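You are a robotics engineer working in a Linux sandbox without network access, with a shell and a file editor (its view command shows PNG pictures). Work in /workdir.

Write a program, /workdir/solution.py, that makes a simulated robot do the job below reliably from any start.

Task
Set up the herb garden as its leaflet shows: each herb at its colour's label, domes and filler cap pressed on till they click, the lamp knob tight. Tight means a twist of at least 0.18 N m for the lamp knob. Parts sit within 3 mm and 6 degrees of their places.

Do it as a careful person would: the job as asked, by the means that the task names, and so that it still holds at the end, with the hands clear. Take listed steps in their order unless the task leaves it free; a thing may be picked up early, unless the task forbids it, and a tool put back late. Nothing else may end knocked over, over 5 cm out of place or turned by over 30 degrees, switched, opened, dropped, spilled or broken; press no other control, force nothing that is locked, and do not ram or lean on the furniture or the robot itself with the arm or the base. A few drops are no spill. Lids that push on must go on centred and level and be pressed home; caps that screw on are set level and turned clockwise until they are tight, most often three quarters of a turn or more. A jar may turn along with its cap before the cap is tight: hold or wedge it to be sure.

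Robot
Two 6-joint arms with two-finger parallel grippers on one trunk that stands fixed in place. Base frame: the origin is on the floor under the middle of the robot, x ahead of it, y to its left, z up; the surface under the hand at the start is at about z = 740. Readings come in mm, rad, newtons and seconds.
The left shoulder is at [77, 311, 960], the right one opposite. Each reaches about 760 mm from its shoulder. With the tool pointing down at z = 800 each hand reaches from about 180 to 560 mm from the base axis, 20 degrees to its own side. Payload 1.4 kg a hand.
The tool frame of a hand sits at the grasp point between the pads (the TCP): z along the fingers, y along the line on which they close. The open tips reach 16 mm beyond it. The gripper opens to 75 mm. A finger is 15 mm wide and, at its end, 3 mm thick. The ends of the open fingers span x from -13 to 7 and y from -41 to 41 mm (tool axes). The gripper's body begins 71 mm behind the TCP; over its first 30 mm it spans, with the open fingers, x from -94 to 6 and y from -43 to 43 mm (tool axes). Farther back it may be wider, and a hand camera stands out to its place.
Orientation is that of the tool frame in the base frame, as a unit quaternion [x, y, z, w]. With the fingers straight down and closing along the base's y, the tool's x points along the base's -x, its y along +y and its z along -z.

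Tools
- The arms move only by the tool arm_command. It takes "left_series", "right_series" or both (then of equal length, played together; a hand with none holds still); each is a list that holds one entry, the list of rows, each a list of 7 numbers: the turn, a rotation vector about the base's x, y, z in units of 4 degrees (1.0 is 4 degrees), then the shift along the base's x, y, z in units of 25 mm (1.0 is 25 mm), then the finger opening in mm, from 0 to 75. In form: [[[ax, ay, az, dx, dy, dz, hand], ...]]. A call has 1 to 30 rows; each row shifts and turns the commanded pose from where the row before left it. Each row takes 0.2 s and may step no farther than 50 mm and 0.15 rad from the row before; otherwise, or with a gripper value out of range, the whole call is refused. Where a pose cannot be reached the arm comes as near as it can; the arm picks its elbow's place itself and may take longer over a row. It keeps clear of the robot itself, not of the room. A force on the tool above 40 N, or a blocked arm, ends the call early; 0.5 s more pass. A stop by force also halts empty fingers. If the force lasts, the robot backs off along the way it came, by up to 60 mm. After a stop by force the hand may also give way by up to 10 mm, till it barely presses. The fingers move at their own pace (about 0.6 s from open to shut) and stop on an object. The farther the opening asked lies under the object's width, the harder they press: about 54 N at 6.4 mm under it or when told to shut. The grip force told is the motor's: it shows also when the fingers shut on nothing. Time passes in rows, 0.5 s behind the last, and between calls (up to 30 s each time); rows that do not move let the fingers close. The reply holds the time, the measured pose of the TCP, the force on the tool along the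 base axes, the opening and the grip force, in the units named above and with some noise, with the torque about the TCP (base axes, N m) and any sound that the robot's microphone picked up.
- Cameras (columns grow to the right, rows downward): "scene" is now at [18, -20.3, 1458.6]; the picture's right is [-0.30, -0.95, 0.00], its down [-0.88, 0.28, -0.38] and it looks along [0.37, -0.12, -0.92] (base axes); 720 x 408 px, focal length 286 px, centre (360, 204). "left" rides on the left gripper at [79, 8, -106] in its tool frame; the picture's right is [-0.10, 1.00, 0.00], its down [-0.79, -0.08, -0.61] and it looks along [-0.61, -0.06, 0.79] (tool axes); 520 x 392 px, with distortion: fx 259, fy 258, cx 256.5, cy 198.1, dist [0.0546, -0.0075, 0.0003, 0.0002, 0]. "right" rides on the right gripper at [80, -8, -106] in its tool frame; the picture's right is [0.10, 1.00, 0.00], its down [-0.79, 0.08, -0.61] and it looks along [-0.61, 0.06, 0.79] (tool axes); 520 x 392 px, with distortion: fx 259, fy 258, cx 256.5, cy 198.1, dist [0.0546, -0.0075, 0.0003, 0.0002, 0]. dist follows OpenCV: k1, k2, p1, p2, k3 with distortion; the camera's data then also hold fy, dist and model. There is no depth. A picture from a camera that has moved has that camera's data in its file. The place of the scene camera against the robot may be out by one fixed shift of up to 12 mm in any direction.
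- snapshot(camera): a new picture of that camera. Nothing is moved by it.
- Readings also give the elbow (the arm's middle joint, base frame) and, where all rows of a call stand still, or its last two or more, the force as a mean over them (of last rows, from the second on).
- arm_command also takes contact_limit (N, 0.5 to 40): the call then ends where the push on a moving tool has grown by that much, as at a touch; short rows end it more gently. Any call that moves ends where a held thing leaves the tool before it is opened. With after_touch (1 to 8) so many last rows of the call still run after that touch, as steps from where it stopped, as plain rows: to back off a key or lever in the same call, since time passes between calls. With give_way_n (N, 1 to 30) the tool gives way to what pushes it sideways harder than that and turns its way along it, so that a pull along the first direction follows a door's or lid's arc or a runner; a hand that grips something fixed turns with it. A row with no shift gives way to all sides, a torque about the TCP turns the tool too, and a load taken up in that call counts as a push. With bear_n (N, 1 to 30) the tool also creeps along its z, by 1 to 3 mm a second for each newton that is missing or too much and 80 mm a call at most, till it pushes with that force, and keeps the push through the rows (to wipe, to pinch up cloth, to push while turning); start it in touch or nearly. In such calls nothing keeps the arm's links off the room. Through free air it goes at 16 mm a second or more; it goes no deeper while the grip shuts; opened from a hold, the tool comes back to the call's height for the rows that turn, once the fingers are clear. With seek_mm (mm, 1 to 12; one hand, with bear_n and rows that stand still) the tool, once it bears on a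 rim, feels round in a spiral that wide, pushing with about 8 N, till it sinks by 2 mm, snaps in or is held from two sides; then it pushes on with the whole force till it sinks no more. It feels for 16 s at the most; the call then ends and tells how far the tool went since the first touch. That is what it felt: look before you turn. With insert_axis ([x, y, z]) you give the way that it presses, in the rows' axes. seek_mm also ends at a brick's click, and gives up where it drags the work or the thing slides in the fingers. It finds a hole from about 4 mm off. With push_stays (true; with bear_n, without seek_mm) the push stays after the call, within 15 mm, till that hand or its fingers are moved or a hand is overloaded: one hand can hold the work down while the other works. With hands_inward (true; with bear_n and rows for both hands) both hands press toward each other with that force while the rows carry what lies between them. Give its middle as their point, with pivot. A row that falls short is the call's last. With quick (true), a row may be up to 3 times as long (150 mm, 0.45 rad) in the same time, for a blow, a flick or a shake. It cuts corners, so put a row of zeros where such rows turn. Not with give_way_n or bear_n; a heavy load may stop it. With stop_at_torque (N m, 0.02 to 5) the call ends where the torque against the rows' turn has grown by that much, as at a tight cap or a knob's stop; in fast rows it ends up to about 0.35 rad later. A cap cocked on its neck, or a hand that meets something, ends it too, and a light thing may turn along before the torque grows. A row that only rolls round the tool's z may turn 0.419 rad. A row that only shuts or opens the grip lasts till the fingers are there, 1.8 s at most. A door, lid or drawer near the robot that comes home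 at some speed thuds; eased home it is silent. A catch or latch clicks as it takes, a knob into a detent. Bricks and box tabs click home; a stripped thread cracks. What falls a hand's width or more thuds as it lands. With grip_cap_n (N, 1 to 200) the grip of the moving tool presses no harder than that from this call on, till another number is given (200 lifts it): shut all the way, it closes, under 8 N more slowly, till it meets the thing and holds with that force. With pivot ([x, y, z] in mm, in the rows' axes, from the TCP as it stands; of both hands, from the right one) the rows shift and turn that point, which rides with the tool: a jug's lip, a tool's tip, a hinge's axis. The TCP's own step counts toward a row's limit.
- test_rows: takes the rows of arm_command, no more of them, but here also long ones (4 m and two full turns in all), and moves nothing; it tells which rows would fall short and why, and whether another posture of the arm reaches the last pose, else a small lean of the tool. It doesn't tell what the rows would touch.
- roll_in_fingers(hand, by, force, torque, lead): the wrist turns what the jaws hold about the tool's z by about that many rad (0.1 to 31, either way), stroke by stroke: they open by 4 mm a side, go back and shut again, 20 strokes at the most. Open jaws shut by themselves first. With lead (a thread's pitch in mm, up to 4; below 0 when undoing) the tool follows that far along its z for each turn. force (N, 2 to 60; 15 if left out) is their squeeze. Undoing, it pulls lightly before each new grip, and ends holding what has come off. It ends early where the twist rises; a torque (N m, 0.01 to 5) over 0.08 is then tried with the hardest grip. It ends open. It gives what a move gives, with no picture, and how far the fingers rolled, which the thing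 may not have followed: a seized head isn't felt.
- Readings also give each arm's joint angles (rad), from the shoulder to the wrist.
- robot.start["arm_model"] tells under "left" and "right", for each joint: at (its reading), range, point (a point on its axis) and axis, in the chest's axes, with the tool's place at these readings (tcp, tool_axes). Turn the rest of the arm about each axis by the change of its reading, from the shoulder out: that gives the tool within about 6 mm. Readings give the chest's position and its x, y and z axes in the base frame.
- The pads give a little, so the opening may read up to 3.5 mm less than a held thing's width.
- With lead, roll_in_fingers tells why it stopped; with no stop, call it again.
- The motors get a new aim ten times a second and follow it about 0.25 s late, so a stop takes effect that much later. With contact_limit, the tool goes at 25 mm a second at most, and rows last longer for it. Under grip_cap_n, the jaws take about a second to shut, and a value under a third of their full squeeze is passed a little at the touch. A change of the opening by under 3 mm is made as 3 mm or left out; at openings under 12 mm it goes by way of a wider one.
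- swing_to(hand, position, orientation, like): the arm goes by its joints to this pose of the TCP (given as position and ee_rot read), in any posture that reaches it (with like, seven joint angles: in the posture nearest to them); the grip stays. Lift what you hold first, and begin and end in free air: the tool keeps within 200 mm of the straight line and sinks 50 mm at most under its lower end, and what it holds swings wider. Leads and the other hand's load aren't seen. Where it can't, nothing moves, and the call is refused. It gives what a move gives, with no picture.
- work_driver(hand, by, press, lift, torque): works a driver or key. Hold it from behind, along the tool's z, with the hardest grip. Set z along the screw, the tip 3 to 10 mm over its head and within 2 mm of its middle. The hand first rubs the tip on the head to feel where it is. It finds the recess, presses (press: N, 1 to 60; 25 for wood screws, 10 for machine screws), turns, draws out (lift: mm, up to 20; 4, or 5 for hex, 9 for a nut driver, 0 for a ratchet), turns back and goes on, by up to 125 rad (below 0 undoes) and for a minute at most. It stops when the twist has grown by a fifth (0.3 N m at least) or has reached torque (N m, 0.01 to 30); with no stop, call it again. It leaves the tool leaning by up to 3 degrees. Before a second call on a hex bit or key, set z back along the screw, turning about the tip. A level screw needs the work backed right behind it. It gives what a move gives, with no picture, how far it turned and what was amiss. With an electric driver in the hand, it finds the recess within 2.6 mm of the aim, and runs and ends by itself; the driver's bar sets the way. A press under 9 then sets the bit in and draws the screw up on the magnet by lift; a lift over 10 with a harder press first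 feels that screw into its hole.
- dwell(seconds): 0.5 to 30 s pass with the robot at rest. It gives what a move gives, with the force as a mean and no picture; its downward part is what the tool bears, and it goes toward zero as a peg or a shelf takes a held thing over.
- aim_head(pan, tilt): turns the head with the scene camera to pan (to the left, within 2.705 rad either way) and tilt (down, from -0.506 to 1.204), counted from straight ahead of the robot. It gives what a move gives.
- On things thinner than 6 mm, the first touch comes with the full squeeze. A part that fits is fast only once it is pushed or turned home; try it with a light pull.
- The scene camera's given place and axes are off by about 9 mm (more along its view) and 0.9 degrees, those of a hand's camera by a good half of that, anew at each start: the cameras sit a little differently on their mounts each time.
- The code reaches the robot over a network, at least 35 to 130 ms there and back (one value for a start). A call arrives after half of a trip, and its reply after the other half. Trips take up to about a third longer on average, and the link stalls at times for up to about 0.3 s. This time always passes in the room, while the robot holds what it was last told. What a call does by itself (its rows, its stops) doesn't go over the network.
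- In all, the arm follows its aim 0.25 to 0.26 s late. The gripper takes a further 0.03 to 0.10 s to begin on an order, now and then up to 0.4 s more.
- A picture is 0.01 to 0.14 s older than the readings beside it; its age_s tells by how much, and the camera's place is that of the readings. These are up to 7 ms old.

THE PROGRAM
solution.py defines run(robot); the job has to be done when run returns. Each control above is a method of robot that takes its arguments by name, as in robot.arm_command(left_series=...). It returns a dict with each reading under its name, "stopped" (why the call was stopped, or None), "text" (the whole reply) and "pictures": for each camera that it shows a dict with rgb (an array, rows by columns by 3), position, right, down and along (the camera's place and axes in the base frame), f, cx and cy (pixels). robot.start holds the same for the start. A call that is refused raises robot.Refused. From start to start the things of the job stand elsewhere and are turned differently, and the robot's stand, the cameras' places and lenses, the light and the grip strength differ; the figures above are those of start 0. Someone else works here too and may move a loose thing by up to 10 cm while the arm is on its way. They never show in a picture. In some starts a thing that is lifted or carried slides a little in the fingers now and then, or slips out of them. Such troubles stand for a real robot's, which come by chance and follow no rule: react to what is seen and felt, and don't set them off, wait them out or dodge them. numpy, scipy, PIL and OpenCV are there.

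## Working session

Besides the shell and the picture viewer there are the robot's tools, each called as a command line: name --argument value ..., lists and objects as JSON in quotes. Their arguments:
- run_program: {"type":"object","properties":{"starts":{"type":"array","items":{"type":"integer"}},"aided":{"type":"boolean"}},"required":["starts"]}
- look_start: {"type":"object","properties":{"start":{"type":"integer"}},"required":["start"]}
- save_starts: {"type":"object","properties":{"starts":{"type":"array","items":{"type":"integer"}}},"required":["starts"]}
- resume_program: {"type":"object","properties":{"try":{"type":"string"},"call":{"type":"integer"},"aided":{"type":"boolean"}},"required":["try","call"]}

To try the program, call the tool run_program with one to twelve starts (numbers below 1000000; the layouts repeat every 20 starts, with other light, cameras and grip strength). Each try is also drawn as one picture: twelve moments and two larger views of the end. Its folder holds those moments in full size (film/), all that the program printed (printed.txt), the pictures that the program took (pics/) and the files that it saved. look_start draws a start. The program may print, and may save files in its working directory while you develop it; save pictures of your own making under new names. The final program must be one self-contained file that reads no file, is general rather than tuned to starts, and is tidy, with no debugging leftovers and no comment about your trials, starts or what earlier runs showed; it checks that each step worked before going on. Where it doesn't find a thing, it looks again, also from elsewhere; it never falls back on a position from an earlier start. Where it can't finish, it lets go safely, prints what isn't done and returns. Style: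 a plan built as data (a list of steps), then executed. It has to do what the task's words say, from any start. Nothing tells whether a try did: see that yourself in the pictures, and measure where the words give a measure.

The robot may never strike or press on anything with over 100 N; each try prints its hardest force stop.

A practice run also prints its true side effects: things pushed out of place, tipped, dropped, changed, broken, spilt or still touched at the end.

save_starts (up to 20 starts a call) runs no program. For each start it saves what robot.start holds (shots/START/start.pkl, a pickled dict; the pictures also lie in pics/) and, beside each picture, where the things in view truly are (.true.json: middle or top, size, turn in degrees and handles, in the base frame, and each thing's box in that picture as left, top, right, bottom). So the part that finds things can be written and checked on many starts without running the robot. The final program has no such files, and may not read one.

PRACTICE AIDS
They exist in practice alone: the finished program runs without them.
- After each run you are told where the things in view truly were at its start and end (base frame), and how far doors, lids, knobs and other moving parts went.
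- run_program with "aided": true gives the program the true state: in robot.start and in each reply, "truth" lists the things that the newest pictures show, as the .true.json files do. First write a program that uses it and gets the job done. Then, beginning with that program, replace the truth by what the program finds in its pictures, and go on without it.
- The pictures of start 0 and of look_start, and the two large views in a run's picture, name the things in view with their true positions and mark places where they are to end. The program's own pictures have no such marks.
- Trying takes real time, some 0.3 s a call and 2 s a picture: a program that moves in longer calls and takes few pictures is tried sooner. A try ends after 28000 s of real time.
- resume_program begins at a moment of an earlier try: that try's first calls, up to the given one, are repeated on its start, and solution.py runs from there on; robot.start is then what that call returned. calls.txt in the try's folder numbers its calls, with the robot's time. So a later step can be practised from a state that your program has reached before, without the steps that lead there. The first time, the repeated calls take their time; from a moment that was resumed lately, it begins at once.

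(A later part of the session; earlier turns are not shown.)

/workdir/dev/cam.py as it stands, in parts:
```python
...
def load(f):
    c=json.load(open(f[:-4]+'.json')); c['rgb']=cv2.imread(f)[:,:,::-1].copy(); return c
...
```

```bash
cd /workdir; ls; ls dev src runs; wc -l dev/*.py src/*.py; cat src/a_geom.py
```

```text
dev
pics
runs
shots
solution.py
src
start0
tab.py
dev:
__pycache__
ba.py
ba1.pkl
base.py
cam.py
crop.py
kin.py
kitp.py
mont.py
t1.py
t2.py
t3.py
t4.py
t5.py
t6.py
t7.py

runs:
002_start1
003_start1
004_start1
005_start1
006_start2
007_start1
007_start3
007_start4
007_start5
007_start6
007_start7
007_start8
007_start9

src:
a_geom.py
  111 dev/ba.py
   36 dev/base.py
   16 dev/cam.py
   14 dev/crop.py
   31 dev/kin.py
   53 dev/kitp.py
   15 dev/mont.py
   17 dev/t1.py
    6 dev/t2.py
   10 dev/t3.py
   10 dev/t4.py
    7 dev/t5.py
   25 dev/t6.py
   13 dev/t7.py
  231 src/a_geom.py
  595 total
import numpy as np
import cv2
from scipy.spatial import ConvexHull
from scipy.spatial.transform import Rotation

# ---------------------------------------------------------------- poses (4 x 4, mm)

UP = np.array([0.0, 0.0, 1.0])


def pose(at=(0, 0, 0), turn=None):
    T = np.eye(4)
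    T[:3, 3] = at
    if turn is not None:
        T[:3, :3] = turn
    return T


def spin(vector):
    return cv2.Rodrigues(np.asarray(vector, float))[0]


def spin_of(turn):
    return Rotation.from_matrix(turn[:3, :3]).as_rotvec()


def about(axis, degrees):
    return spin(np.eye(3)["xyz".index(axis)] * np.radians(degrees))


def inverse(T):
    return pose(-T[:3, :3].T @ T[:3, 3], T[:3, :3].T)


def carry(T, points):
    return np.asarray(points, float) @ T[:3, :3].T + T[:3, 3]


def nudged(T, step):
    """T shifted by step[:3] and turned about its own origin by step[3:], in the outer axes."""
    return pose(T[:3, 3] + step[:3], spin(step[3:]) @ T[:3, :3])


def between(A, B):
    """The step that nudges A to B."""
    return np.r_[B[:3, 3] - A[:3, 3], spin_of(B[:3, :3] @ A[:3, :3].T)]


def unit(v):
    return v / (np.linalg.norm(v, axis=-1, keepdims=True) + 1e-12)


# ---------------------------------------------------------------- shapes

def ring(radius, z, half=(0, 0), at=(0, 0), n=10):
    """The line at `radius` round a rectangle of `half` sides: a circle, a rounded or (n = 0) a sharp rectangle."""
    points = []
    for k, sign in enumerate(np.array([(1, 1), (-1, 1), (-1, -1), (1, -1)])):
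        if n == 0:
            points.append(sign * (np.array(half) + radius))
            continue
        for a in (k + np.arange(n + any(half)) / n) * np.pi / 2:
            points.append(sign * half + radius * np.array([np.cos(a), np.sin(a)]))
    return np.c_[np.array(points) + at, np.full(len(points), float(z))]


def sweep(profile, half=(0, 0), at=(0, 0), n=10, tube=False):
    """A solid from rings (radius, z), listed from the bottom out, up and in again."""
    rings = [ring(r, z, half, at, n) for r, z in profile]
    m, count = len(rings[0]), len(rings)
    faces = []
    for k in range(count if tube else count - 1):
        a, b = k * m, (k + 1) % count * m
        for i in range(m):
            j = (i + 1) % m
            faces += [(a + i, a + j, b + j), (a + i, b + j, b + i)]
    if not tube:
        top = (count - 1) * m
        for i in range(1, m - 1):
            faces += [(0, i + 1, i), (top, top + i, top + i + 1)]
    return np.vstack(rings), np.array(faces)


def block(half, low, high, at=(0, 0)):
    return sweep([(0, low), (0, high)], half, at, 0)


def frame(half, wall, low, high, at=(0, 0)):
    return sweep([(0, low), (wall, low), (wall, high), (0, high)], half, at, 0, True)


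def hull(points):
    points = np.array(points, float)
    h = ConvexHull(points, qhull_options="QJ")
    faces = h.simplices.copy()
    a, b, c = points[faces].transpose(1, 0, 2)
    flip = np.sum(np.cross(b - a, c - a) * h.equations[:, :3], 1) < 0
    faces[flip] = faces[flip, ::-1]
    return points, faces


def patch(line):
    """A flat mark that looks up: a label, or the mouth of a hole."""
    return line + 0.02 * UP, np.array([(0, i, i + 1) for i in range(1, len(line) - 1)])


class Shape:
    """Coloured solids; gives the edges that a camera would see, and what a ray meets."""

    def __init__(self, solids):
        starts = np.cumsum([0] + [len(points) for _, (points, _) in solids])
        self.points = np.vstack([points for _, (points, _) in solids])
        self.faces = np.vstack([faces + start for (_, (_, faces)), start in zip(solids, starts)])
        self.colours = np.vstack([np.tile(colour, (len(faces), 1)) for colour, (_, faces) in solids]).astype(float)
        a, b, c = self.points[self.faces].transpose(1, 0, 2)
        self.normals = unit(np.cross(b - a, c - a))
        sides = {}
        for k, face in enumerate(self.faces.tolist()):
            for i, j in zip(face, face[1:] + face[:1]):
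                sides[i, j] = k
        edges = np.array([(i, j, k, sides.get((j, i), k)) for (i, j), k in sides.items() if i < j or (j, i) not in sides])
        bend = np.sum(self.normals[edges[:, 2]] * self.normals[edges[:, 3]], 1)
        bend[edges[:, 2] == edges[:, 3]] = 0
        edges, self.sharp = edges[bend < 0.99999], bend[bend < 0.99999] < 0.6
        self.ends, self.left, self.right = edges[:, :2], self.normals[edges[:, 2]], self.normals[edges[:, 3]]
        self.middle = (self.points.min(0) + self.points.max(0)) / 2
        self.radius = np.linalg.norm(self.points - self.middle, axis=1).max()

    def outline(self, eye, focal, spacing):
        """Edge numbers and places along them, about `spacing` pixels apart, seen from `eye`."""
        a, b = self.points[self.ends].transpose(1, 0, 2)
        sight = eye - (a + b) / 2
        distance = np.maximum(np.linalg.norm(sight, axis=1), 30)
        left, right = np.sum(self.left * sight, 1) > 0, np.sum(self.right * sight, 1) > 0
        seen = np.flatnonzero((left != right) | (self.sharp & left & right))
        length = np.linalg.norm(np.cross((b - a)[seen], unit(sight[seen])), axis=1) * focal / distance[seen]
        total = np.r_[0, np.cumsum(length)]
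        marks = np.arange(spacing / 2, total[-1], spacing)
        k = np.searchsorted(total, marks) - 1
        return seen[k], (marks - total[k]) / length[k]

    def cast(self, eye, rays):
        """For unit rays from `eye`: the numbers of those that meet a face, how far off, and which face."""
        towards = self.middle - eye
        near = np.flatnonzero(towards @ towards - np.maximum(rays @ towards, 0) ** 2 < self.radius ** 2)
        front = np.flatnonzero(np.sum((self.points[self.faces[:, 0]] - eye) * self.normals, 1) < 0)
        if not len(near) or not len(front):
            return near[:0], near[:0], near[:0]
        a, b, c = (self.points[self.faces[front]] - eye).transpose(1, 0, 2)
        u, v, w = (rays[near] @ np.cross(p, q).T for p, q in ((b, a), (c, b), (a, c)))
        i, j = np.nonzero((u >= 0) & (v >= 0) & (w >= 0))
        return near[i], np.sum(a * np.cross(c, b), 1)[j] / (u[i, j] + v[i, j] + w[i, j] + 1e-9), front[j]


def cast(things, eye, rays, ground):
    """Distance, shaded colour and number (-1: none) of the first thing on each ray; things are (shape, pose)."""
    depth, colour, owner = np.full(len(rays), 1e4), np.tile(np.array(ground, float), (len(rays), 1)), np.full(len(rays), -1)
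    for k, (shape, T) in enumerate(things):
        i, far, face = shape.cast(carry(inverse(T), eye), rays @ T[:3, :3])
        order = np.argsort(-far)
        order = order[far[order] < depth[i[order]]]
        i, face = i[order], face[order]
        depth[i], owner[i] = far[order], k
        colour[i] = shape.colours[face] * (0.65 + 0.35 * shape.normals[face] @ T[2, :3])[:, None]
    return depth, colour, owner


# ---------------------------------------------------------------- pictures

class Picture:
    def __init__(self, data):
        self.rgb = np.asarray(data["rgb"])
        self.height, self.width = self.rgb.shape[:2]
        self.focal = np.array([data["f"], data.get("fy", data["f"])], float)
        self.centre = np.array([data["cx"], data["cy"]], float) - 0.5 * ("dist" not in data)
        self.dist = np.array(data.get("dist", np.zeros(5)), float)
        axes = np.array([data["right"], data["down"], data["along"]], float).T
        self.told = pose(data["position"], Rotation.from_matrix(axes).as_matrix())
        self.pose = self.told
        tone = cv2.GaussianBlur(self.rgb.astype(np.float32), (0, 0), 0.6)
        self.tone = tone * np.float32(230 / max(np.percentile(tone.mean(2), 97), 120))

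    def pixels(self, local):
        """Pixels of points given in the camera's frame."""
        flat = local[..., :2] / np.maximum(local[..., 2:], 1e-3)
        r2 = np.minimum(np.sum(flat ** 2, -1, keepdims=True), 3)
        k1, k2, p1, p2, k3 = self.dist
        x, y = flat[..., :1], flat[..., 1:]
        skew = np.concatenate([2 * p1 * x * y + p2 * (r2 + 2 * x * x), p1 * (r2 + 2 * y * y) + 2 * p2 * x * y], -1)
        return (flat * (1 + r2 * (k1 + r2 * (k2 + r2 * k3))) + skew) * self.focal + self.centre

    def project(self, points):
        return self.pixels(carry(inverse(self.pose), points))

    def rays(self, pixels):
        K = np.array([[self.focal[0], 0, self.centre[0]], [0, self.focal[1], self.centre[1]], [0, 0, 1]])
        flat = cv2.undistortPoints(np.asarray(pixels, float).reshape(-1, 1, 2), K, self.dist)[:, 0]
        return unit(np.c_[flat, np.ones(len(flat))] @ self.pose[:3, :3].T)

    def on_level(self, pixels, z):
        rays, eye = self.rays(pixels), self.pose[:3, 3]
        return eye + rays * ((z - eye[2]) / np.minimum(rays[:, 2:], -1e-3))

    def inside(self, pixels, border=3):
        return np.all((pixels > border) & (pixels < [self.width - 1 - border, self.height - 1 - border]), -1)

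    def sample(self, pixels, image=None):
        pixels = np.asarray(pixels, np.float32)
        grid = pixels.reshape(len(pixels), -1, 2)
        image = self.tone if image is None else image
        out = np.vstack([cv2.remap(image, g[..., 0], g[..., 1], cv2.INTER_LINEAR, borderMode=cv2.BORDER_REPLICATE)
                         for g in np.array_split(grid, len(grid) // 30000 + 1)])
        return out.reshape(pixels.shape[:-1] + image.shape[2:])

    def edges(self, pixels, normals, contrast, reach, floor=2.0):
        """For each point the offset of the likeliest edge along its normal, and that edge's weight (0: none)."""
        steps = np.arange(-reach - 1, reach + 1.01, 0.5)
        line = pixels[:, None] + steps[:, None] * normals[:, None]
        side = 1.2 * normals[:, None, ::-1] * [1, -1]
        colour = (self.sample(line - side) + self.sample(line) + self.sample(line + side)) / 3
        change = colour[:, 2:] - colour[:, :-2]
        known = np.linalg.norm(contrast, axis=1, keepdims=True) > 12
        slope = np.where(known, np.einsum("nkc,nc->nk", change, unit(contrast)), np.linalg.norm(change, axis=2)) / 3 ** 0.5
        before, at, after, steps = slope[:, :-2], slope[:, 1:-1], slope[:, 2:], steps[2:-2]
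        peak = (at >= before) & (at > after) & (at > floor)
        merit = peak * np.sqrt(np.abs(at)) * np.exp(-0.5 * (steps / (0.6 * reach)) ** 2)
        row, k = np.arange(len(pixels)), merit.argmax(1)
        before, at, after = before[row, k], at[row, k], after[row, k]
        offset = steps[k] + 0.25 * (after - before) / np.maximum(2 * at - before - after, 1e-6)
        found = peak[row, k]
        return np.where(found, offset, 0), found * np.where(known[:, 0], 1, 0.3) * at ** 2 / (at ** 2 + (2.5 * floor) ** 2)
```

```bash
cd /workdir; cat dev/kitp.py dev/base.py dev/kin.py dev/ba.py; cat solution.py
```

```text
import sys; sys.path[:0]=['/workdir/src','/workdir/dev']
from a_geom import *
P0=dict(
 deck_a=68,deck_b=88,deck_r=16,deck_lo=6,deck_hi=11,h_a=20,h_b=5,h_x=0,h_top=29,hole_x1=35,hole_x0=-28,hole_y=52,hole_r=16.5,fill_x=-45,fill_r=11,
 lab_x1=2,lab_x0=-57,lab_y=52,lab_a=5.5,lab_b=18,
 tank_a=68,tank_b=88,tank_r=16,tank_h=64,tank_w=4,tank_f=4,
 pp_x=0,pp_y=12,pp_a=15,pp_b=21,pp_w=3,pp_h=14, fp_x=0,fp_y=-28,fp_a=18,fp_b=8,
 so_x=82,so_a=8,so_b=13,so_w=5,so_h=62,so_lo=20,
 pump_a=14,pump_b=20,pump_h=34,noz_r=4.5,noz_h=44,noz_x=0,noz_y=0,
 fil_a=17,fil_b=7,fil_h=34,
 bas_r0=12.5,bas_r1=16,bas_z1=40,bas_R=20.5,bas_R2=19.5,bas_z2=46,bas_h=47.5,bas_ri=13,
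 plug_r0=9,plug_r1=12,plug_z1=38,plug_r2=12,plug_z2=51,plug_R=12.5,plug_h=56,
 hold_r=14,hold_ri=11,hold_h=14,
 cap_r0=10,cap_z0=7,cap_R=13,cap_z1=18.5,cap_r1=11.7,cap_h=20,
 knob_r0=7,knob_z0=5,knob_R=12.5,knob_h=15,knob_ri=3,
 dome_R=23,dome_z1=24,dome_r2=20,dome_z2=30,dome_r3=12,dome_z3=34,dome_h=35,
 mast_a=7,mast_b=12,mast_h=138,ten_a=5,ten_b=8,ten_h=154,stud_r=3,stud_h=168,
 mh_a=8,mh_b=13,mh_w=3,mh_h=14,
 lamp_a=35,lamp_b=75,lamp_r=14,lamp_h=10,lh_x=12,lh_a=20,lh_b=5,lh_h=27,arm_b=11,arm_h=10,col_x=83,col_a=6,col_b=9,col_w=5.5,col_h=18,
 mat_a=170,mat_b=340,mat_r=20,
)
WHITE=(225,228,218);GREY=(135,146,138);BLACK=(50,50,48);BLUE=(45,115,175);SOIL=(45,28,18);METAL=(190,188,178);DARK=(50,42,35);MAT=(122,98,80);WOOD=(215,180,125);GLASS=(150,160,140)
def geo(P):
    p=type('P',(),P); G={}
    def rr(a,b,r,prof,n=5,**k): return sweep([(r+d,z) for d,z in prof],(a-r,b-r),n=n,**k)
    G['deck']=[(GREY,rr(p.deck_a,p.deck_b,p.deck_r,[(0,p.deck_lo),(0,p.deck_hi)])),
        (GREY,rr(p.h_a,p.h_b,2.5,[(0,p.deck_hi),(0,p.h_top-2.5),(-0.7,p.h_top-0.7),(-2.4,p.h_top)],n=2,at=(p.h_x,0)))]
    G['deck']+=[(DARK,patch(ring(p.hole_r,p.deck_hi,at=(x,y)))) for x in (p.hole_x0,p.hole_x1) for y in (-p.hole_y,p.hole_y)]+[(DARK,patch(ring(p.fill_r,p.deck_hi,at=(p.fill_x,0))))]
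    G['deck']+=[(c,patch(ring(0,p.deck_hi,(p.lab_a,p.lab_b),(x,y),0))) for c,x,y in [((60,140,50),p.lab_x1,p.lab_y),((225,190,45),p.lab_x1,-p.lab_y),((125,70,150),p.lab_x0,p.lab_y),((225,125,45),p.lab_x0,-p.lab_y)]]
    G['tank']=[(WHITE,rr(p.tank_a,p.tank_b,p.tank_r,[(0,0),(0,p.tank_h),(-p.tank_w,p.tank_h),(-p.tank_w,p.tank_f)])),
        (GREY,frame((p.pp_a,p.pp_b),p.pp_w,p.tank_f,p.pp_h,(p.pp_x,p.pp_y))),(GREY,frame((p.fp_a,p.fp_b),p.pp_w,p.tank_f,p.pp_h,(p.fp_x,p.fp_y))),
        (WHITE,frame((p.so_a,p.so_b),p.so_w,p.so_lo,p.so_h,(p.so_x,0)))]
    G['pump']=[(BLACK,block((p.pump_a,p.pump_b),0,p.pump_h)),(GREY,sweep([(p.noz_r,p.pump_h),(p.noz_r,p.noz_h)],at=(p.noz_x,p.noz_y),n=5))]
    G['filter']=[((25,90,150),block((p.fil_a,p.fil_b),0,p.fil_h))]
    G['basket']=[(WHITE,sweep([(p.bas_r0,0),(p.bas_r1,p.bas_z1),(p.bas_R,p.bas_z1),(p.bas_R,p.bas_z2),(p.bas_R2,p.bas_h),(p.bas_ri,p.bas_h),(9,3)]))]
    for k,c in dict(basil=(55,135,40),dill=(215,175,40),thyme=(130,65,150),chive=(225,120,40)).items():
        G[k]=[(SOIL,sweep([(p.plug_r0,0),(p.plug_r1,p.plug_z1),(p.plug_r2,p.plug_z2)])),(c,sweep([(p.plug_R,p.plug_z2),(p.plug_R,p.plug_h)]))]
    G['holder']=[((185,185,175),sweep([(p.hold_ri,0),(p.hold_r,0),(p.hold_r,p.hold_h),(p.hold_ri,p.hold_h)],tube=True))]
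    G['cap']=[(BLUE,sweep([(p.cap_r0,0),(p.cap_r0,p.cap_z0),(p.cap_R,p.cap_z0),(p.cap_R,p.cap_z1),(p.cap_r1,p.cap_h)]))]
    G['knob']=[(BLACK,sweep([(p.knob_r0,0),(p.knob_r0,p.knob_z0),(p.knob_R,p.knob_z0),(p.knob_R,p.knob_h)])),((5,5,5),patch(ring(p.knob_ri,p.knob_h,n=5)))]
    G['dome']=[(GLASS,sweep([(p.dome_R,0),(p.dome_R,p.dome_z1),(p.dome_r2,p.dome_z2),(p.dome_r3,p.dome_z3),(1,p.dome_h)]))]
    G['mast']=[((235,228,215),block((p.mast_a,p.mast_b),0,p.mast_h)),(BLACK,block((p.ten_a,p.ten_b),p.mast_h,p.ten_h)),(METAL,sweep([(p.stud_r,p.ten_h),(p.stud_r,p.stud_h)],n=4))]
    G['stand']=[((185,185,175),frame((p.mh_a,p.mh_b),p.mh_w,0,p.mh_h))]
    c0=p.col_x-p.col_a-p.col_w
    G['lamp']=[(WHITE,rr(p.lamp_a,p.lamp_b,p.lamp_r,[(-1.5,0),(0,1.5),(0,p.lamp_h-1.5),(-1.5,p.lamp_h)])),
        (GREY,rr(p.lh_a,p.lh_b,2.5,[(0,p.lamp_h),(0,p.lh_h-2.5),(-0.7,p.lh_h-0.7),(-2.4,p.lh_h)],n=2,at=(p.lh_x,0))),
        (WHITE,block(((c0-p.lamp_a)/2,p.arm_b),0,p.arm_h,((c0+p.lamp_a)/2,0))),(WHITE,frame((p.col_a,p.col_b),p.col_w,0,p.col_h,(p.col_x,0)))]
    G['mat']=[(MAT,patch(ring(p.mat_r,-0.1,(p.mat_a-p.mat_r,p.mat_b-p.mat_r),n=5)))]
    return G
def shapes(P): return {k:Shape(v) for k,v in geo(P).items()}
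def verts(P): return {k:np.vstack([s[1][0] for s in v]) for k,v in geo(P).items()}
LAY=[('deck',393,-40),('tank',560,-40),('pump',510,265),('filter',510,191),('cap',582,265),('knob',582,191),('mast',617,125),('stand',617,125),('lamp',540,-280),('mat',485,-35)]
LAY+=[('basket',x,y) for x in (362,434) for y in (191,265)]+[(k,x,118) for x,n in zip((357,417,477,537),('basil','dill','thyme','chive')) for k in (n,'holder')]+[('dome',x,y) for x in (360,442) for y in (-215,-297)]
import numpy as np, pickle, time, os, sys
from scipy.spatial.transform import Rotation as Rot
np.set_printoptions(precision=1, suppress=True, linewidth=160)
DOWN = np.array([[-1,0,0],[0,1,0],[0,0,-1.]])
def rz(d): return Rot.from_euler('z',d,degrees=True).as_matrix()
def ry(d): return Rot.from_euler('y',d,degrees=True).as_matrix()
def rx(d): return Rot.from_euler('x',d,degrees=True).as_matrix()
class Ex:
    def __init__(s, robot):
        s.r=robot; s.last=robot.start; s.grip={h:s.last[h+'_grip_width'] for h in ('left','right')}; s.log=[]; s.calls=[]; s.quiet=False; s.cmd={h:s.pose(h) for h in ('left','right')}
    def pose(s,h): return np.array(s.last[h+'_position']), Rot.from_quat(s.last[h+'_ee_rot']).as_matrix()
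    def call(s,name,**kw):
        t=time.time(); r=getattr(s.r,name)(**kw); s.dt=time.time()-t
        if 'left_position' in r:
            s.last=r; s.calls.append((name,kw,{k:v for k,v in r.items() if k!='pictures'},dict(s.cmd)))
        return r
    def move(s,h,p,R=None,g=None,step=30,rest=1,**kw):
        p0,R0=s.cmd[h]
        if R is None: R=R0
        s.cmd[h]=(np.array(p,float),R)
        if g is not None: s.grip[h]=g
        d=np.array(p)-p0; rv=Rot.from_matrix(R@R0.T).as_rotvec()
        n=int(max(1,np.ceil(np.linalg.norm(d)/step),np.ceil(np.linalg.norm(rv)/0.13)))
        rows=[[*(np.degrees(rv)/4/n),*(d/25/n),min(75,s.grip[h])]]*n+[[0]*6+[min(75,s.grip[h])]]*rest
        rows=[[float(x) for x in r] for r in rows]
        while rows:
            r=s.call('arm_command',**{h+'_series':[rows[:30]]},**kw); rows=rows[30:]
        p1,R1=s.pose(h)
        if not s.quiet: print('move',h,np.array(p),'err',p1-np.array(p),np.degrees(Rot.from_matrix(R1@R.T).as_rotvec()),'F',r[h+'_contact_force'],'stop',r['stopped'],list(r['pictures']),'dt %.1f'%s.dt)
        return r
    def snap(s,c,name):
        r=s.call('snapshot',camera=c)
        p=r['pictures'][c]
        s.log.append((name,c,dict(p),{k:v for k,v in s.last.items() if k!='pictures'}))
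        return r
    def save(s): pickle.dump(s.log,open('log.pkl','wb')); pickle.dump(s.calls,open('calls.pkl','wb'))
import numpy as np, pickle
from scipy.spatial.transform import Rotation as Rot
class Kin:
    def __init__(s, start, h):
        m=start['arm_model'][h]; use=[0,1,3,4,5,6]
        s.at=np.array(m['at'])[use]; s.rng=np.array(m['range'])[use]
        s.pt=np.array(m['point'])[use]+[0,0,960.]; s.ax=np.array(m['axis'])[use]
        s.ax/=np.linalg.norm(s.ax,axis=1)[:,None]
        s.tcp=np.array(m['tcp'])+[0,0,960.]; s.R=Rot.from_matrix(np.array(m['tool_axes']).T).as_matrix()
    def fk(s,q,jac=False):
        R=np.eye(3); t=np.zeros(3); P=[];A=[]
        for i in range(6):
            p=R@s.pt[i]+t; a=R@s.ax[i]; P.append(p);A.append(a)
            D=Rot.from_rotvec(a*(q[i]-s.at[i])).as_matrix()
            R=D@R; t=D@(t-p)+p
        p=R@s.tcp+t
        if not jac: return p,R@s.R
        A=np.array(A);P=np.array(P)
        return p,R@s.R,np.vstack([np.cross(A,p-P).T,A.T]),P
    def ik(s,p,R,q=None):
        q=s.at.copy() if q is None else np.array(q,float)
        W=np.array([1,1,1,200,200,200.])
        for it in range(60):
            p1,R1,J,_=s.fk(q,True)
            e=np.r_[p-p1,Rot.from_matrix(R@R1.T).as_rotvec()]*W
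            if np.linalg.norm(e)<0.05: break
            J=J*W[:,None]
            dq=np.linalg.solve(J.T@J+100*np.eye(6),J.T@e)
            dq*=min(1,0.4/np.abs(dq).max())
            q=np.clip(q+dq,s.rng[:,0],s.rng[:,1])
        return q,np.linalg.norm(e)
from kitp import *
import pickle
np.set_printoptions(precision=2,suppress=True,linewidth=160)
def handmask(pics):
    m=np.percentile(np.array([p.rgb.max(2) for p in pics]),80,axis=0)
    m=(m<105).astype(np.uint8); m=cv2.morphologyEx(m,cv2.MORPH_CLOSE,np.ones((9,9))); 
    n,l=cv2.connectedComponents(m); m=(l==l[-3,260]).astype(np.uint8)
    cs,_=cv2.findContours(m,cv2.RETR_EXTERNAL,cv2.CHAIN_APPROX_NONE); cv2.drawContours(m,cs,-1,1,-1)
    return cv2.dilate(m,np.ones((9,9))).astype(np.float32)
def samples(pic,things,S,spacing=3):
    out=[];eye=pic.pose[:3,3]
    for i,(k,T) in enumerate(things):
        s=S[k]; e,t=s.outline(carry(inverse(T),eye),pic.focal[0],spacing)
        a,b=s.points[s.ends[e]].transpose(1,0,2); X=carry(T,a+(b-a)*t[:,None]); D=unit(b-a)@T[:3,:3].T
        out.append(np.c_[np.full(len(e),i),e,t,X,D])
    o=np.vstack(out); L=carry(inverse(pic.pose),o[:,3:6]); px=pic.pixels(L)
    ok=pic.inside(px)&(L[:,2]>20)&(np.abs(L[:,:2]).max(1)<1.5*L[:,2]); o=o[ok];px=px[ok]
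    if getattr(pic,'mask',None) is not None and len(o): o=o[pic.sample(px,pic.mask)<0.1]
    if not len(o): return o,None,None
    px=pic.project(o[:,3:6]); d=unit(pic.project(o[:,3:6]+0.1*o[:,6:9])-px); n=d[:,::-1]*[1,-1]
    dep,col,own=cast([(S[k],T) for k,T in things],eye,pic.rays(np.r_[px+0.5*n,px-0.5*n]),WOOD); N=len(o)
    ok=np.minimum(dep[:N],dep[N:])>np.linalg.norm(o[:,3:6]-eye,axis=1)-3
    con=col[:N]-col[N:]
    ok&=(np.linalg.norm(con,axis=1)>12)|(np.abs(o[:,8])>0.7)
    o=np.c_[o,con]
    return o[ok],px[ok],n[ok]
def jac(pic,X,nrm):
    px=pic.project(X); g=np.stack([np.sum((pic.project(X+0.01*e)-px)*nrm,1)/0.01 for e in np.eye(3)],1)
    return g,-np.c_[g,np.cross(X-pic.pose[:3,3],g)]
def coarse(pic,things,S,R=24):
    o,px,n=samples(pic,things,S,5)
    gx=cv2.Sobel(pic.tone,-1,1,0)/8;gy=cv2.Sobel(pic.tone,-1,0,1)/8
    Jm=np.dstack([(gx*gx).mean(2),(gx*gy).mean(2),(gy*gy).mean(2)]); Jm=Jm/(Jm[...,0]+Jm[...,2]+25)[...,None]
    Jm=cv2.GaussianBlur(Jm,(0,0),2)
    w=np.c_[n[:,0]**2-n[:,1]**2,4*n[:,0]*n[:,1],n[:,1]**2-n[:,0]**2]
    d=np.stack(np.meshgrid(np.arange(-R,R+1,2),np.arange(-R,R+1,2)),-1).reshape(-1,2)
    best=(-1e9,)
    for roll in (-3,-1.5,0,1.5,3):
        T0=pic.pose; pic.pose=T0@pose(turn=about('z',roll)); q=pic.project(o[:,3:6]); pic.pose=T0
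        sc=np.einsum('nkc,nc->k',pic.sample(q[:,None]+d,Jm),w)
        if sc.max()>best[0]: best=(sc.max(),roll,d[sc.argmax()])
    pic.pose=pic.pose@pose(turn=about('z',best[1])@spin([best[2][1]/290,-best[2][0]/290,0]))
def fitcam(pic,things,S,reaches=(8,6,4,3,2,2)):
    T0=pic.pose
    for r in reaches:
        o,px,n=samples(pic,things,S); off,w=pic.edges(px,n,o[:,9:12],r); g,J=jac(pic,o[:,3:6],n)
        Pm=np.diag(1/np.array([5,5,5,.05,.05,.05])**2)*10; x=np.zeros(6); x0=between(T0,pic.pose)
        for it in range(5):
            ww=w/(1+((off-J@x)/(0.3*r))**2); x=np.linalg.solve(J.T@(J*ww[:,None])+Pm,J.T@(ww*off)-Pm@x0)
        pic.pose=nudged(pic.pose,x)
def draw(pic,things,S,sc=2,r=2):
    o,px,n=samples(pic,things,S,2); im=cv2.resize(pic.rgb[:,:,::-1],None,fx=sc,fy=sc,interpolation=cv2.INTER_CUBIC)
    off,w=pic.edges(px,n,o[:,9:12],r)
    for p,a,b in zip(px,off,w):
        cv2.circle(im,tuple(np.round(((p+0.5)*sc-0.5)*8).astype(int).tolist()),int(3*sc),(0,255,0) if b>0 and abs(a)<0.6 else (0,0,255),-1,cv2.LINE_AA,3)
    return im[::-1,::-1]
def grid(ims,cols):
    ims=list(ims)
    while len(ims)%cols: ims.append(np.zeros_like(ims[0]))
    return np.vstack([np.hstack(ims[i:i+cols]) for i in range(0,len(ims),cols)])
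def loadpics(run):
    L=pickle.load(open(f'/workdir/runs/{run}/log.pkl','rb')); pics=[]
    for n,h,p,r in L:
        q=Picture(p); q.hand=h; q.read=r; pics.append(q)
    for h in ('left','right'):
        m=handmask([p for p in pics if p.hand==h])
        for p in pics:
            if p.hand==h: p.mask=m
    return pics
import scipy.sparse as sp, scipy.sparse.linalg as spl
def bundle(pics,lay,P,free,reaches,vertsf=verts,shapesf=shapes,psig=1.0,verbose=True):
    """lay: list of dict(kind,T,sig(6),pics(set or None),T0)"""
    P=dict(P)
    for r in reaches:
        S=shapesf(P); V=vertsf(P); dV={}
        for j,k in enumerate(free):
            V2=vertsf({**P,k:P[k]+0.01})
            for kind in V:
                d=(V2[kind]-V[kind])/0.01
                if np.abs(d).max()>1e-6: dV.setdefault(kind,[]).append((j,d))
        nP=len(free); nL=6*len(lay); N=nP+nL+6*len(pics); Js=[];offs=[];ws=[]
        for c,pic in enumerate(pics):
            idx=[i for i,l in enumerate(lay) if l.get('pics') is None or c in l['pics']]
            things=[(lay[i]['kind'],lay[i]['T']) for i in idx]
            o,px,n=samples(pic,things,S)
            if not len(o): continue
            off,w=pic.edges(px,n,o[:,9:12],r); g,Jc=jac(pic,o[:,3:6],n)
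            J=np.zeros((len(o),N),np.float32); J[:,nP+nL+6*c:nP+nL+6*c+6]=Jc
            for a,i in enumerate(idx):
                m=np.flatnonzero(o[:,0]==a); kind,T=things[a]
                if not len(m): continue
                J[m,nP+6*i:nP+6*i+6]=np.c_[g[m],np.cross(o[m,3:6]-T[:3,3],g[m])]
                e=S[kind].ends[o[m,1].astype(int)]; t=o[m,2:3]; gl=g[m]@T[:3,:3]
                for j,d in dV.get(kind,[]): J[m,j]=np.sum((d[e[:,0]]*(1-t)+d[e[:,1]]*t)*gl,1)
                w[m]*=lay[i].get('w',1)
            Js.append(sp.csr_matrix(J));offs.append(off);ws.append(w)
        J=sp.vstack(Js).tocsr().astype(float);off=np.concatenate(offs);w=np.concatenate(ws)
        sig=np.r_[np.full(nP,psig),np.concatenate([l['sig'] for l in lay]),np.concatenate([getattr(p,'sig',[8,8,8,.06,.06,.06]) for p in pics])]
        x0=np.r_[np.zeros(nP),np.concatenate([between(l['T0'],l['T']) for l in lay]),np.concatenate([between(p.told,p.pose) for p in pics])]
        Pm=3/sig**2; x=np.zeros(N)
        for it in range(6):
            ww=w/(1+((off-J@x)/(0.25*r))**2)
            H=(J.T@J.multiply(ww[:,None])).toarray()+np.diag(Pm); x=np.linalg.solve(H,J.T@(ww*off)-Pm*x0)
        for j,k in enumerate(free): P[k]+=x[j]
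        for i,l in enumerate(lay): l['T']=nudged(l['T'],x[nP+6*i:nP+6*i+6])
        for c,p in enumerate(pics): p.pose=nudged(p.pose,x[nP+nL+6*c:nP+nL+6*c+6])
        res=off-J@x
        if verbose: print('reach',r,'n',len(off),'found %.2f'%(w>0).mean(),'med %.3f'%np.median(np.abs(res[w>0])),'in %.3f'%np.mean((w>0)&(np.abs(res)<0.6)))
    return P
def item(kind,x,y,s=0.3,yaw=0,sy=1e-4,pics=None,z=749,w=1):
    T=pose((x,y,z),about('z',yaw)); return dict(kind=kind,T=T,T0=T,sig=np.array([s,s,1e-3,1e-5,1e-5,sy]),pics=pics,w=w)
import sys; sys.path.insert(0,'/workdir/dev')
from base import *; from kin import *
def run(robot):
    e=Ex(robot); e.quiet=True
    K={h:Kin(robot.start,h) for h in('left','right')}
    def view(h,p,yaw,pitch,name=None):
        R=rz(yaw)@ry(-pitch)@DOWN
        q,err=K[h].ik(np.array(p,float),R)
        if err>0.5: print('unreachable',h,p,yaw,pitch,err); return
        e.move(h,p,R,rest=2)
        if name: e.snap(h,name)
    for h,s in (('right',-1),('left',1)):
        view(h,[400,s*380,1050],0,40); view(h,[560,s*380,1050],0,70)
        for g in (75,48,24,0):
            e.move(h,e.cmd[h][0],g=g,rest=4); e.snap(h,'fingers')
        e.grip[h]=75
        view(h,[400,s*380,1050],0,40)
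    if abs(robot.start['head pan, tilt'][0]-0.03)<0.003:
        view('right',[330,-200,960],0,0); view('right',[380,-70,900],0,0); e.snap('right','self')
        for p,y,t in [([380,150,950],-90,40),([330,130,900],-90,50),([330,150,1030],-90,30),([470,140,990],-110,35)]:
            view('left',[350,250,1000],-80,35); view('left',p,y,t,'cross')
        view('right',[380,-70,900],70,0); e.snap('right','self')
        for p,y,t in [([330,150,950],-90,40)]:
            view('left',[350,250,1000],-80,35); view('left',p,y,t,'cross')
        view('right',[380,-110,900],-45,0); e.snap('right','self');e.snap('left','cross')
        view('right',[380,-70,900],0,0); e.move('right',e.cmd['right'][0],g=20,rest=4); e.snap('right','self');e.snap('left','cross')
        view('left',[300,350,1000],0,0)
        e.quiet=False
        R=rz(20)@ry(-20)@DOWN
        e.move('right',[520,-90,880],R,g=0)
        e.move('right',[520,-90,802],R); e.snap('right','in')
        for x in (480,465,450,440):
            r=e.move('right',[x,-90,802],R,step=6)
        e.snap('right','pulled')
        e.move('right',[520,-90,802],R); e.move('right',[520,-90,900])
    e.save()
```

View /workdir/start0/pics/000_scene.png

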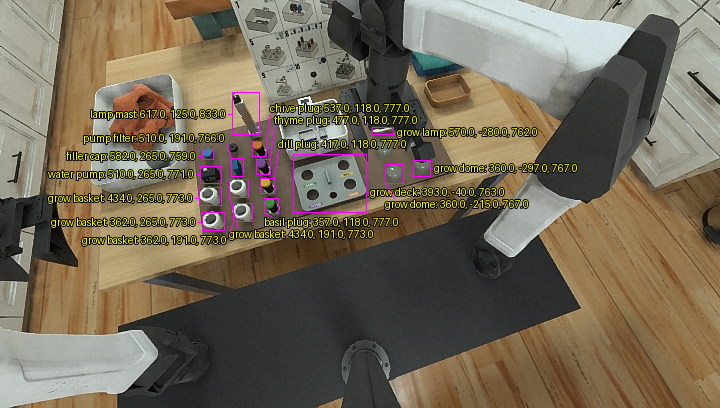

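```bash
cd /workdir; ls runs/007_start1 runs/007_start1/pics runs/007_start1/film pics; cat runs/007_start1/printed.txt; cat dev/mont.py dev/crop.py; python -c "
import pickle
P,lay,pics=pickle.load(open('dev/ba1.pkl','rb')) if False else (0,0,0)
L=pickle.load(open('runs/007_start1/log.pkl','rb'))
for i,(n,c,p,r) in enumerate(L): print(i,n,c,r['left_position'],r['right_position'],r[c+'_grip_width'])
"
```

```text
pics:
m.png
m2.png
m3.png
m4.png
scenes0.png
scenes1.png

runs/007_start1:
calls.pkl
calls.txt
film
film.png
log.pkl
pics
printed.txt
solution.py

runs/007_start1/film:
00_0s.png
01_7s.png
02_19s.png
03_24s.png
04_31s.png
05_37s.png
06_48s.png
07_54s.png
08_61s.png
09_67s.png
10_78s.png
11_80s.png

runs/007_start1/pics:
000_left.json
000_left.png
000_right.json
000_right.png
000_scene.json
000_scene.png
005_right.json
005_right.png
007_right.json
007_right.png
009_right.json
009_right.png
012_right.json
012_right.png
018_left.json
018_left.png
020_left.json
020_left.png
023_left.json
023_left.png
025_left.json
025_left.png
030_right.json
030_right.png
034_left.json
034_left.png
038_left.json
038_left.png
041_left.json
041_left.png
045_right.json
045_right.png
049_left.json
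049_left.png
051_right.json
051_right.png
052_left.json
052_left.png
056_right.json
056_right.png
057_left.json
057_left.png
062_right.json
062_right.png
068_right.json
068_right.png
unreachable left [470, 140, 990] -110 35 71.91817494292602
move right [520 -90 880] err [-2.5  0.   3.6] [-0.4  0.2 -0.1] F [-3.8, -1.8, -0.5] stop None [] dt 2.0
move right [520 -90 802] err [3.2 3.3 8.2] [-0.  -0.6 -0. ] F [-0.3, 0.4, 0.7] stop None [] dt 1.3
move right [480 -90 802] err [20.2  0.9  2.2] [ 0.7 -3.5 -0.6] F [5.9, 1.3, 0.0] stop None [] dt 5.0
move right [465 -90 802] err [25.9  2.4  8.2] [ 0.9 -5.2 -0.9] F [7.2, 1.0, -0.2] stop None [] dt 4.3
move right [450 -90 802] err [31.2  4.1 12.5] [ 1.3 -6.4 -1. ] F [5.5, -0.5, 0.6] stop None [] dt 4.0
move right [440 -90 802] err [35.   4.6 14.7] [ 1.6 -7.3 -1.2] F [5.8, 1.3, 1.6] stop None [] dt 2.9
move right [520 -90 802] err [1.4 2.9 5.4] [ 0.  -0.8 -0.1] F [-4.9, -1.4, 0.2] stop None [] dt 2.1
move right [520 -90 900] err [ -0.5   0.4 -10.6] [-0.8  0.8  0. ] F [-0.7, 0.8, -1.0] stop None [] dt 1.7
import sys,cv2,numpy as np
# usage: mont.py out cols scale rot files...
out,cols,sc,rot=sys.argv[1],int(sys.argv[2]),float(sys.argv[3]),int(sys.argv[4])
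ims=[]
for f in sys.argv[5:]:
    im=cv2.imread(f)
    if rot and 'scene' not in f: im=im[::-1,::-1].copy()
    im=cv2.resize(im,None,fx=sc,fy=sc,interpolation=cv2.INTER_CUBIC if sc>1 else cv2.INTER_AREA)
    cv2.putText(im,f.split('/')[-1][:-4],(3,14),0,0.5,(0,255,255),1)
    ims.append(im)
h=max(i.shape[0] for i in ims); w=max(i.shape[1] for i in ims)
rows=(len(ims)+cols-1)//cols
M=np.zeros((rows*h,cols*w,3),np.uint8)
for k,i in enumerate(ims): M[k//cols*h:k//cols*h+i.shape[0],k%cols*w:k%cols*w+i.shape[1]]=i
cv2.imwrite(out,M)
import sys,cv2,numpy as np
# crop.py out cols size  file:cx,cy,half ...   (coords in the 180-rotated picture, native px)
out,cols,size=sys.argv[1],int(sys.argv[2]),int(sys.argv[3])
ims=[]
for a in sys.argv[4:]:
    f,b=a.split(':'); v=[float(x) for x in b.split(',')]; cx,cy,h=v[:3]; g=v[3] if len(v)>3 else 1
    im=cv2.imread(f)
    if 'scene' not in f and 'film' not in f: im=im[::-1,::-1].copy()
    s=size/(2*h); M=np.array([[s,0,size/2-s*cx],[0,s,size/2-s*cy]])
    im=cv2.warpAffine(im,M,(size,size),flags=cv2.INTER_CUBIC)
    im=(255*(im/255.)**g).astype(np.uint8)
    cv2.putText(im,f.split('/')[-1][:-4],(3,14),0,0.5,(0,255,255),1); ims.append(im)
while len(ims)%cols: ims.append(np.zeros_like(ims[0]))
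cv2.imwrite(out,np.vstack([np.hstack(ims[i:i+cols]) for i in range(0,len(ims),cols)]))
0 fingers right [263.1, 459.6, 975.7] [557.6, -382.9, 1052.7] 75.1
1 fingers right [263.1, 459.6, 975.7] [557.8, -382.4, 1052.7] 47.9
2 fingers right [263.1, 459.6, 975.7] [558.2, -381.7, 1052.6] 24.1
3 fingers right [263.1, 459.6, 975.7] [558.2, -381.7, 1052.5] 0.0
4 fingers left [557.1, 378.5, 1048.2] [400.4, -376.7, 1046.0] 75.1
5 fingers left [557.3, 378.4, 1048.0] [400.7, -376.7, 1046.2] 47.9
6 fingers left [557.4, 378.3, 1048.2] [400.7, -376.8, 1046.3] 24.1
7 fingers left [557.5, 378.2, 1048.3] [400.7, -376.9, 1046.4] 0.0
8 self right [401.6, 374.1, 1047.0] [381.0, -73.4, 902.9] 74.8
9 cross left [379.1, 152.0, 953.3] [381.1, -73.2, 902.9] 74.8
10 cross left [334.5, 134.0, 904.3] [381.1, -73.0, 902.9] 74.8
11 cross left [329.9, 147.4, 1030.3] [381.2, -72.9, 902.9] 74.8
12 self right [350.4, 252.0, 1003.1] [380.8, -71.1, 896.9] 74.8
13 cross left [333.6, 152.6, 951.7] [380.7, -71.1, 896.9] 74.8
14 self right [333.4, 152.5, 951.6] [378.4, -108.6, 897.5] 74.8
15 cross left [333.4, 152.5, 951.6] [378.4, -108.6, 897.5] 74.8
16 self right [333.2, 152.4, 951.4] [381.2, -71.1, 903.3] 20.4
17 cross left [333.2, 152.4, 951.4] [381.2, -71.1, 903.3] 74.8
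18 in right [297.6, 351.0, 999.8] [523.2, -86.7, 810.2] 0.0
19 pulled right [297.8, 351.1, 999.9] [475.0, -85.4, 816.7] 0.0
```

```bash
cd /workdir; P=runs/007_start1/pics; python dev/mont.py pics/m.png 3 1.0 1 $P/062_right.png $P/068_right.png $P/034_left.png $P/038_left.png $P/041_left.png $P/049_left.png $P/052_left.png $P/057_left.png $P/030_right.png
```

```text
(no output)
```

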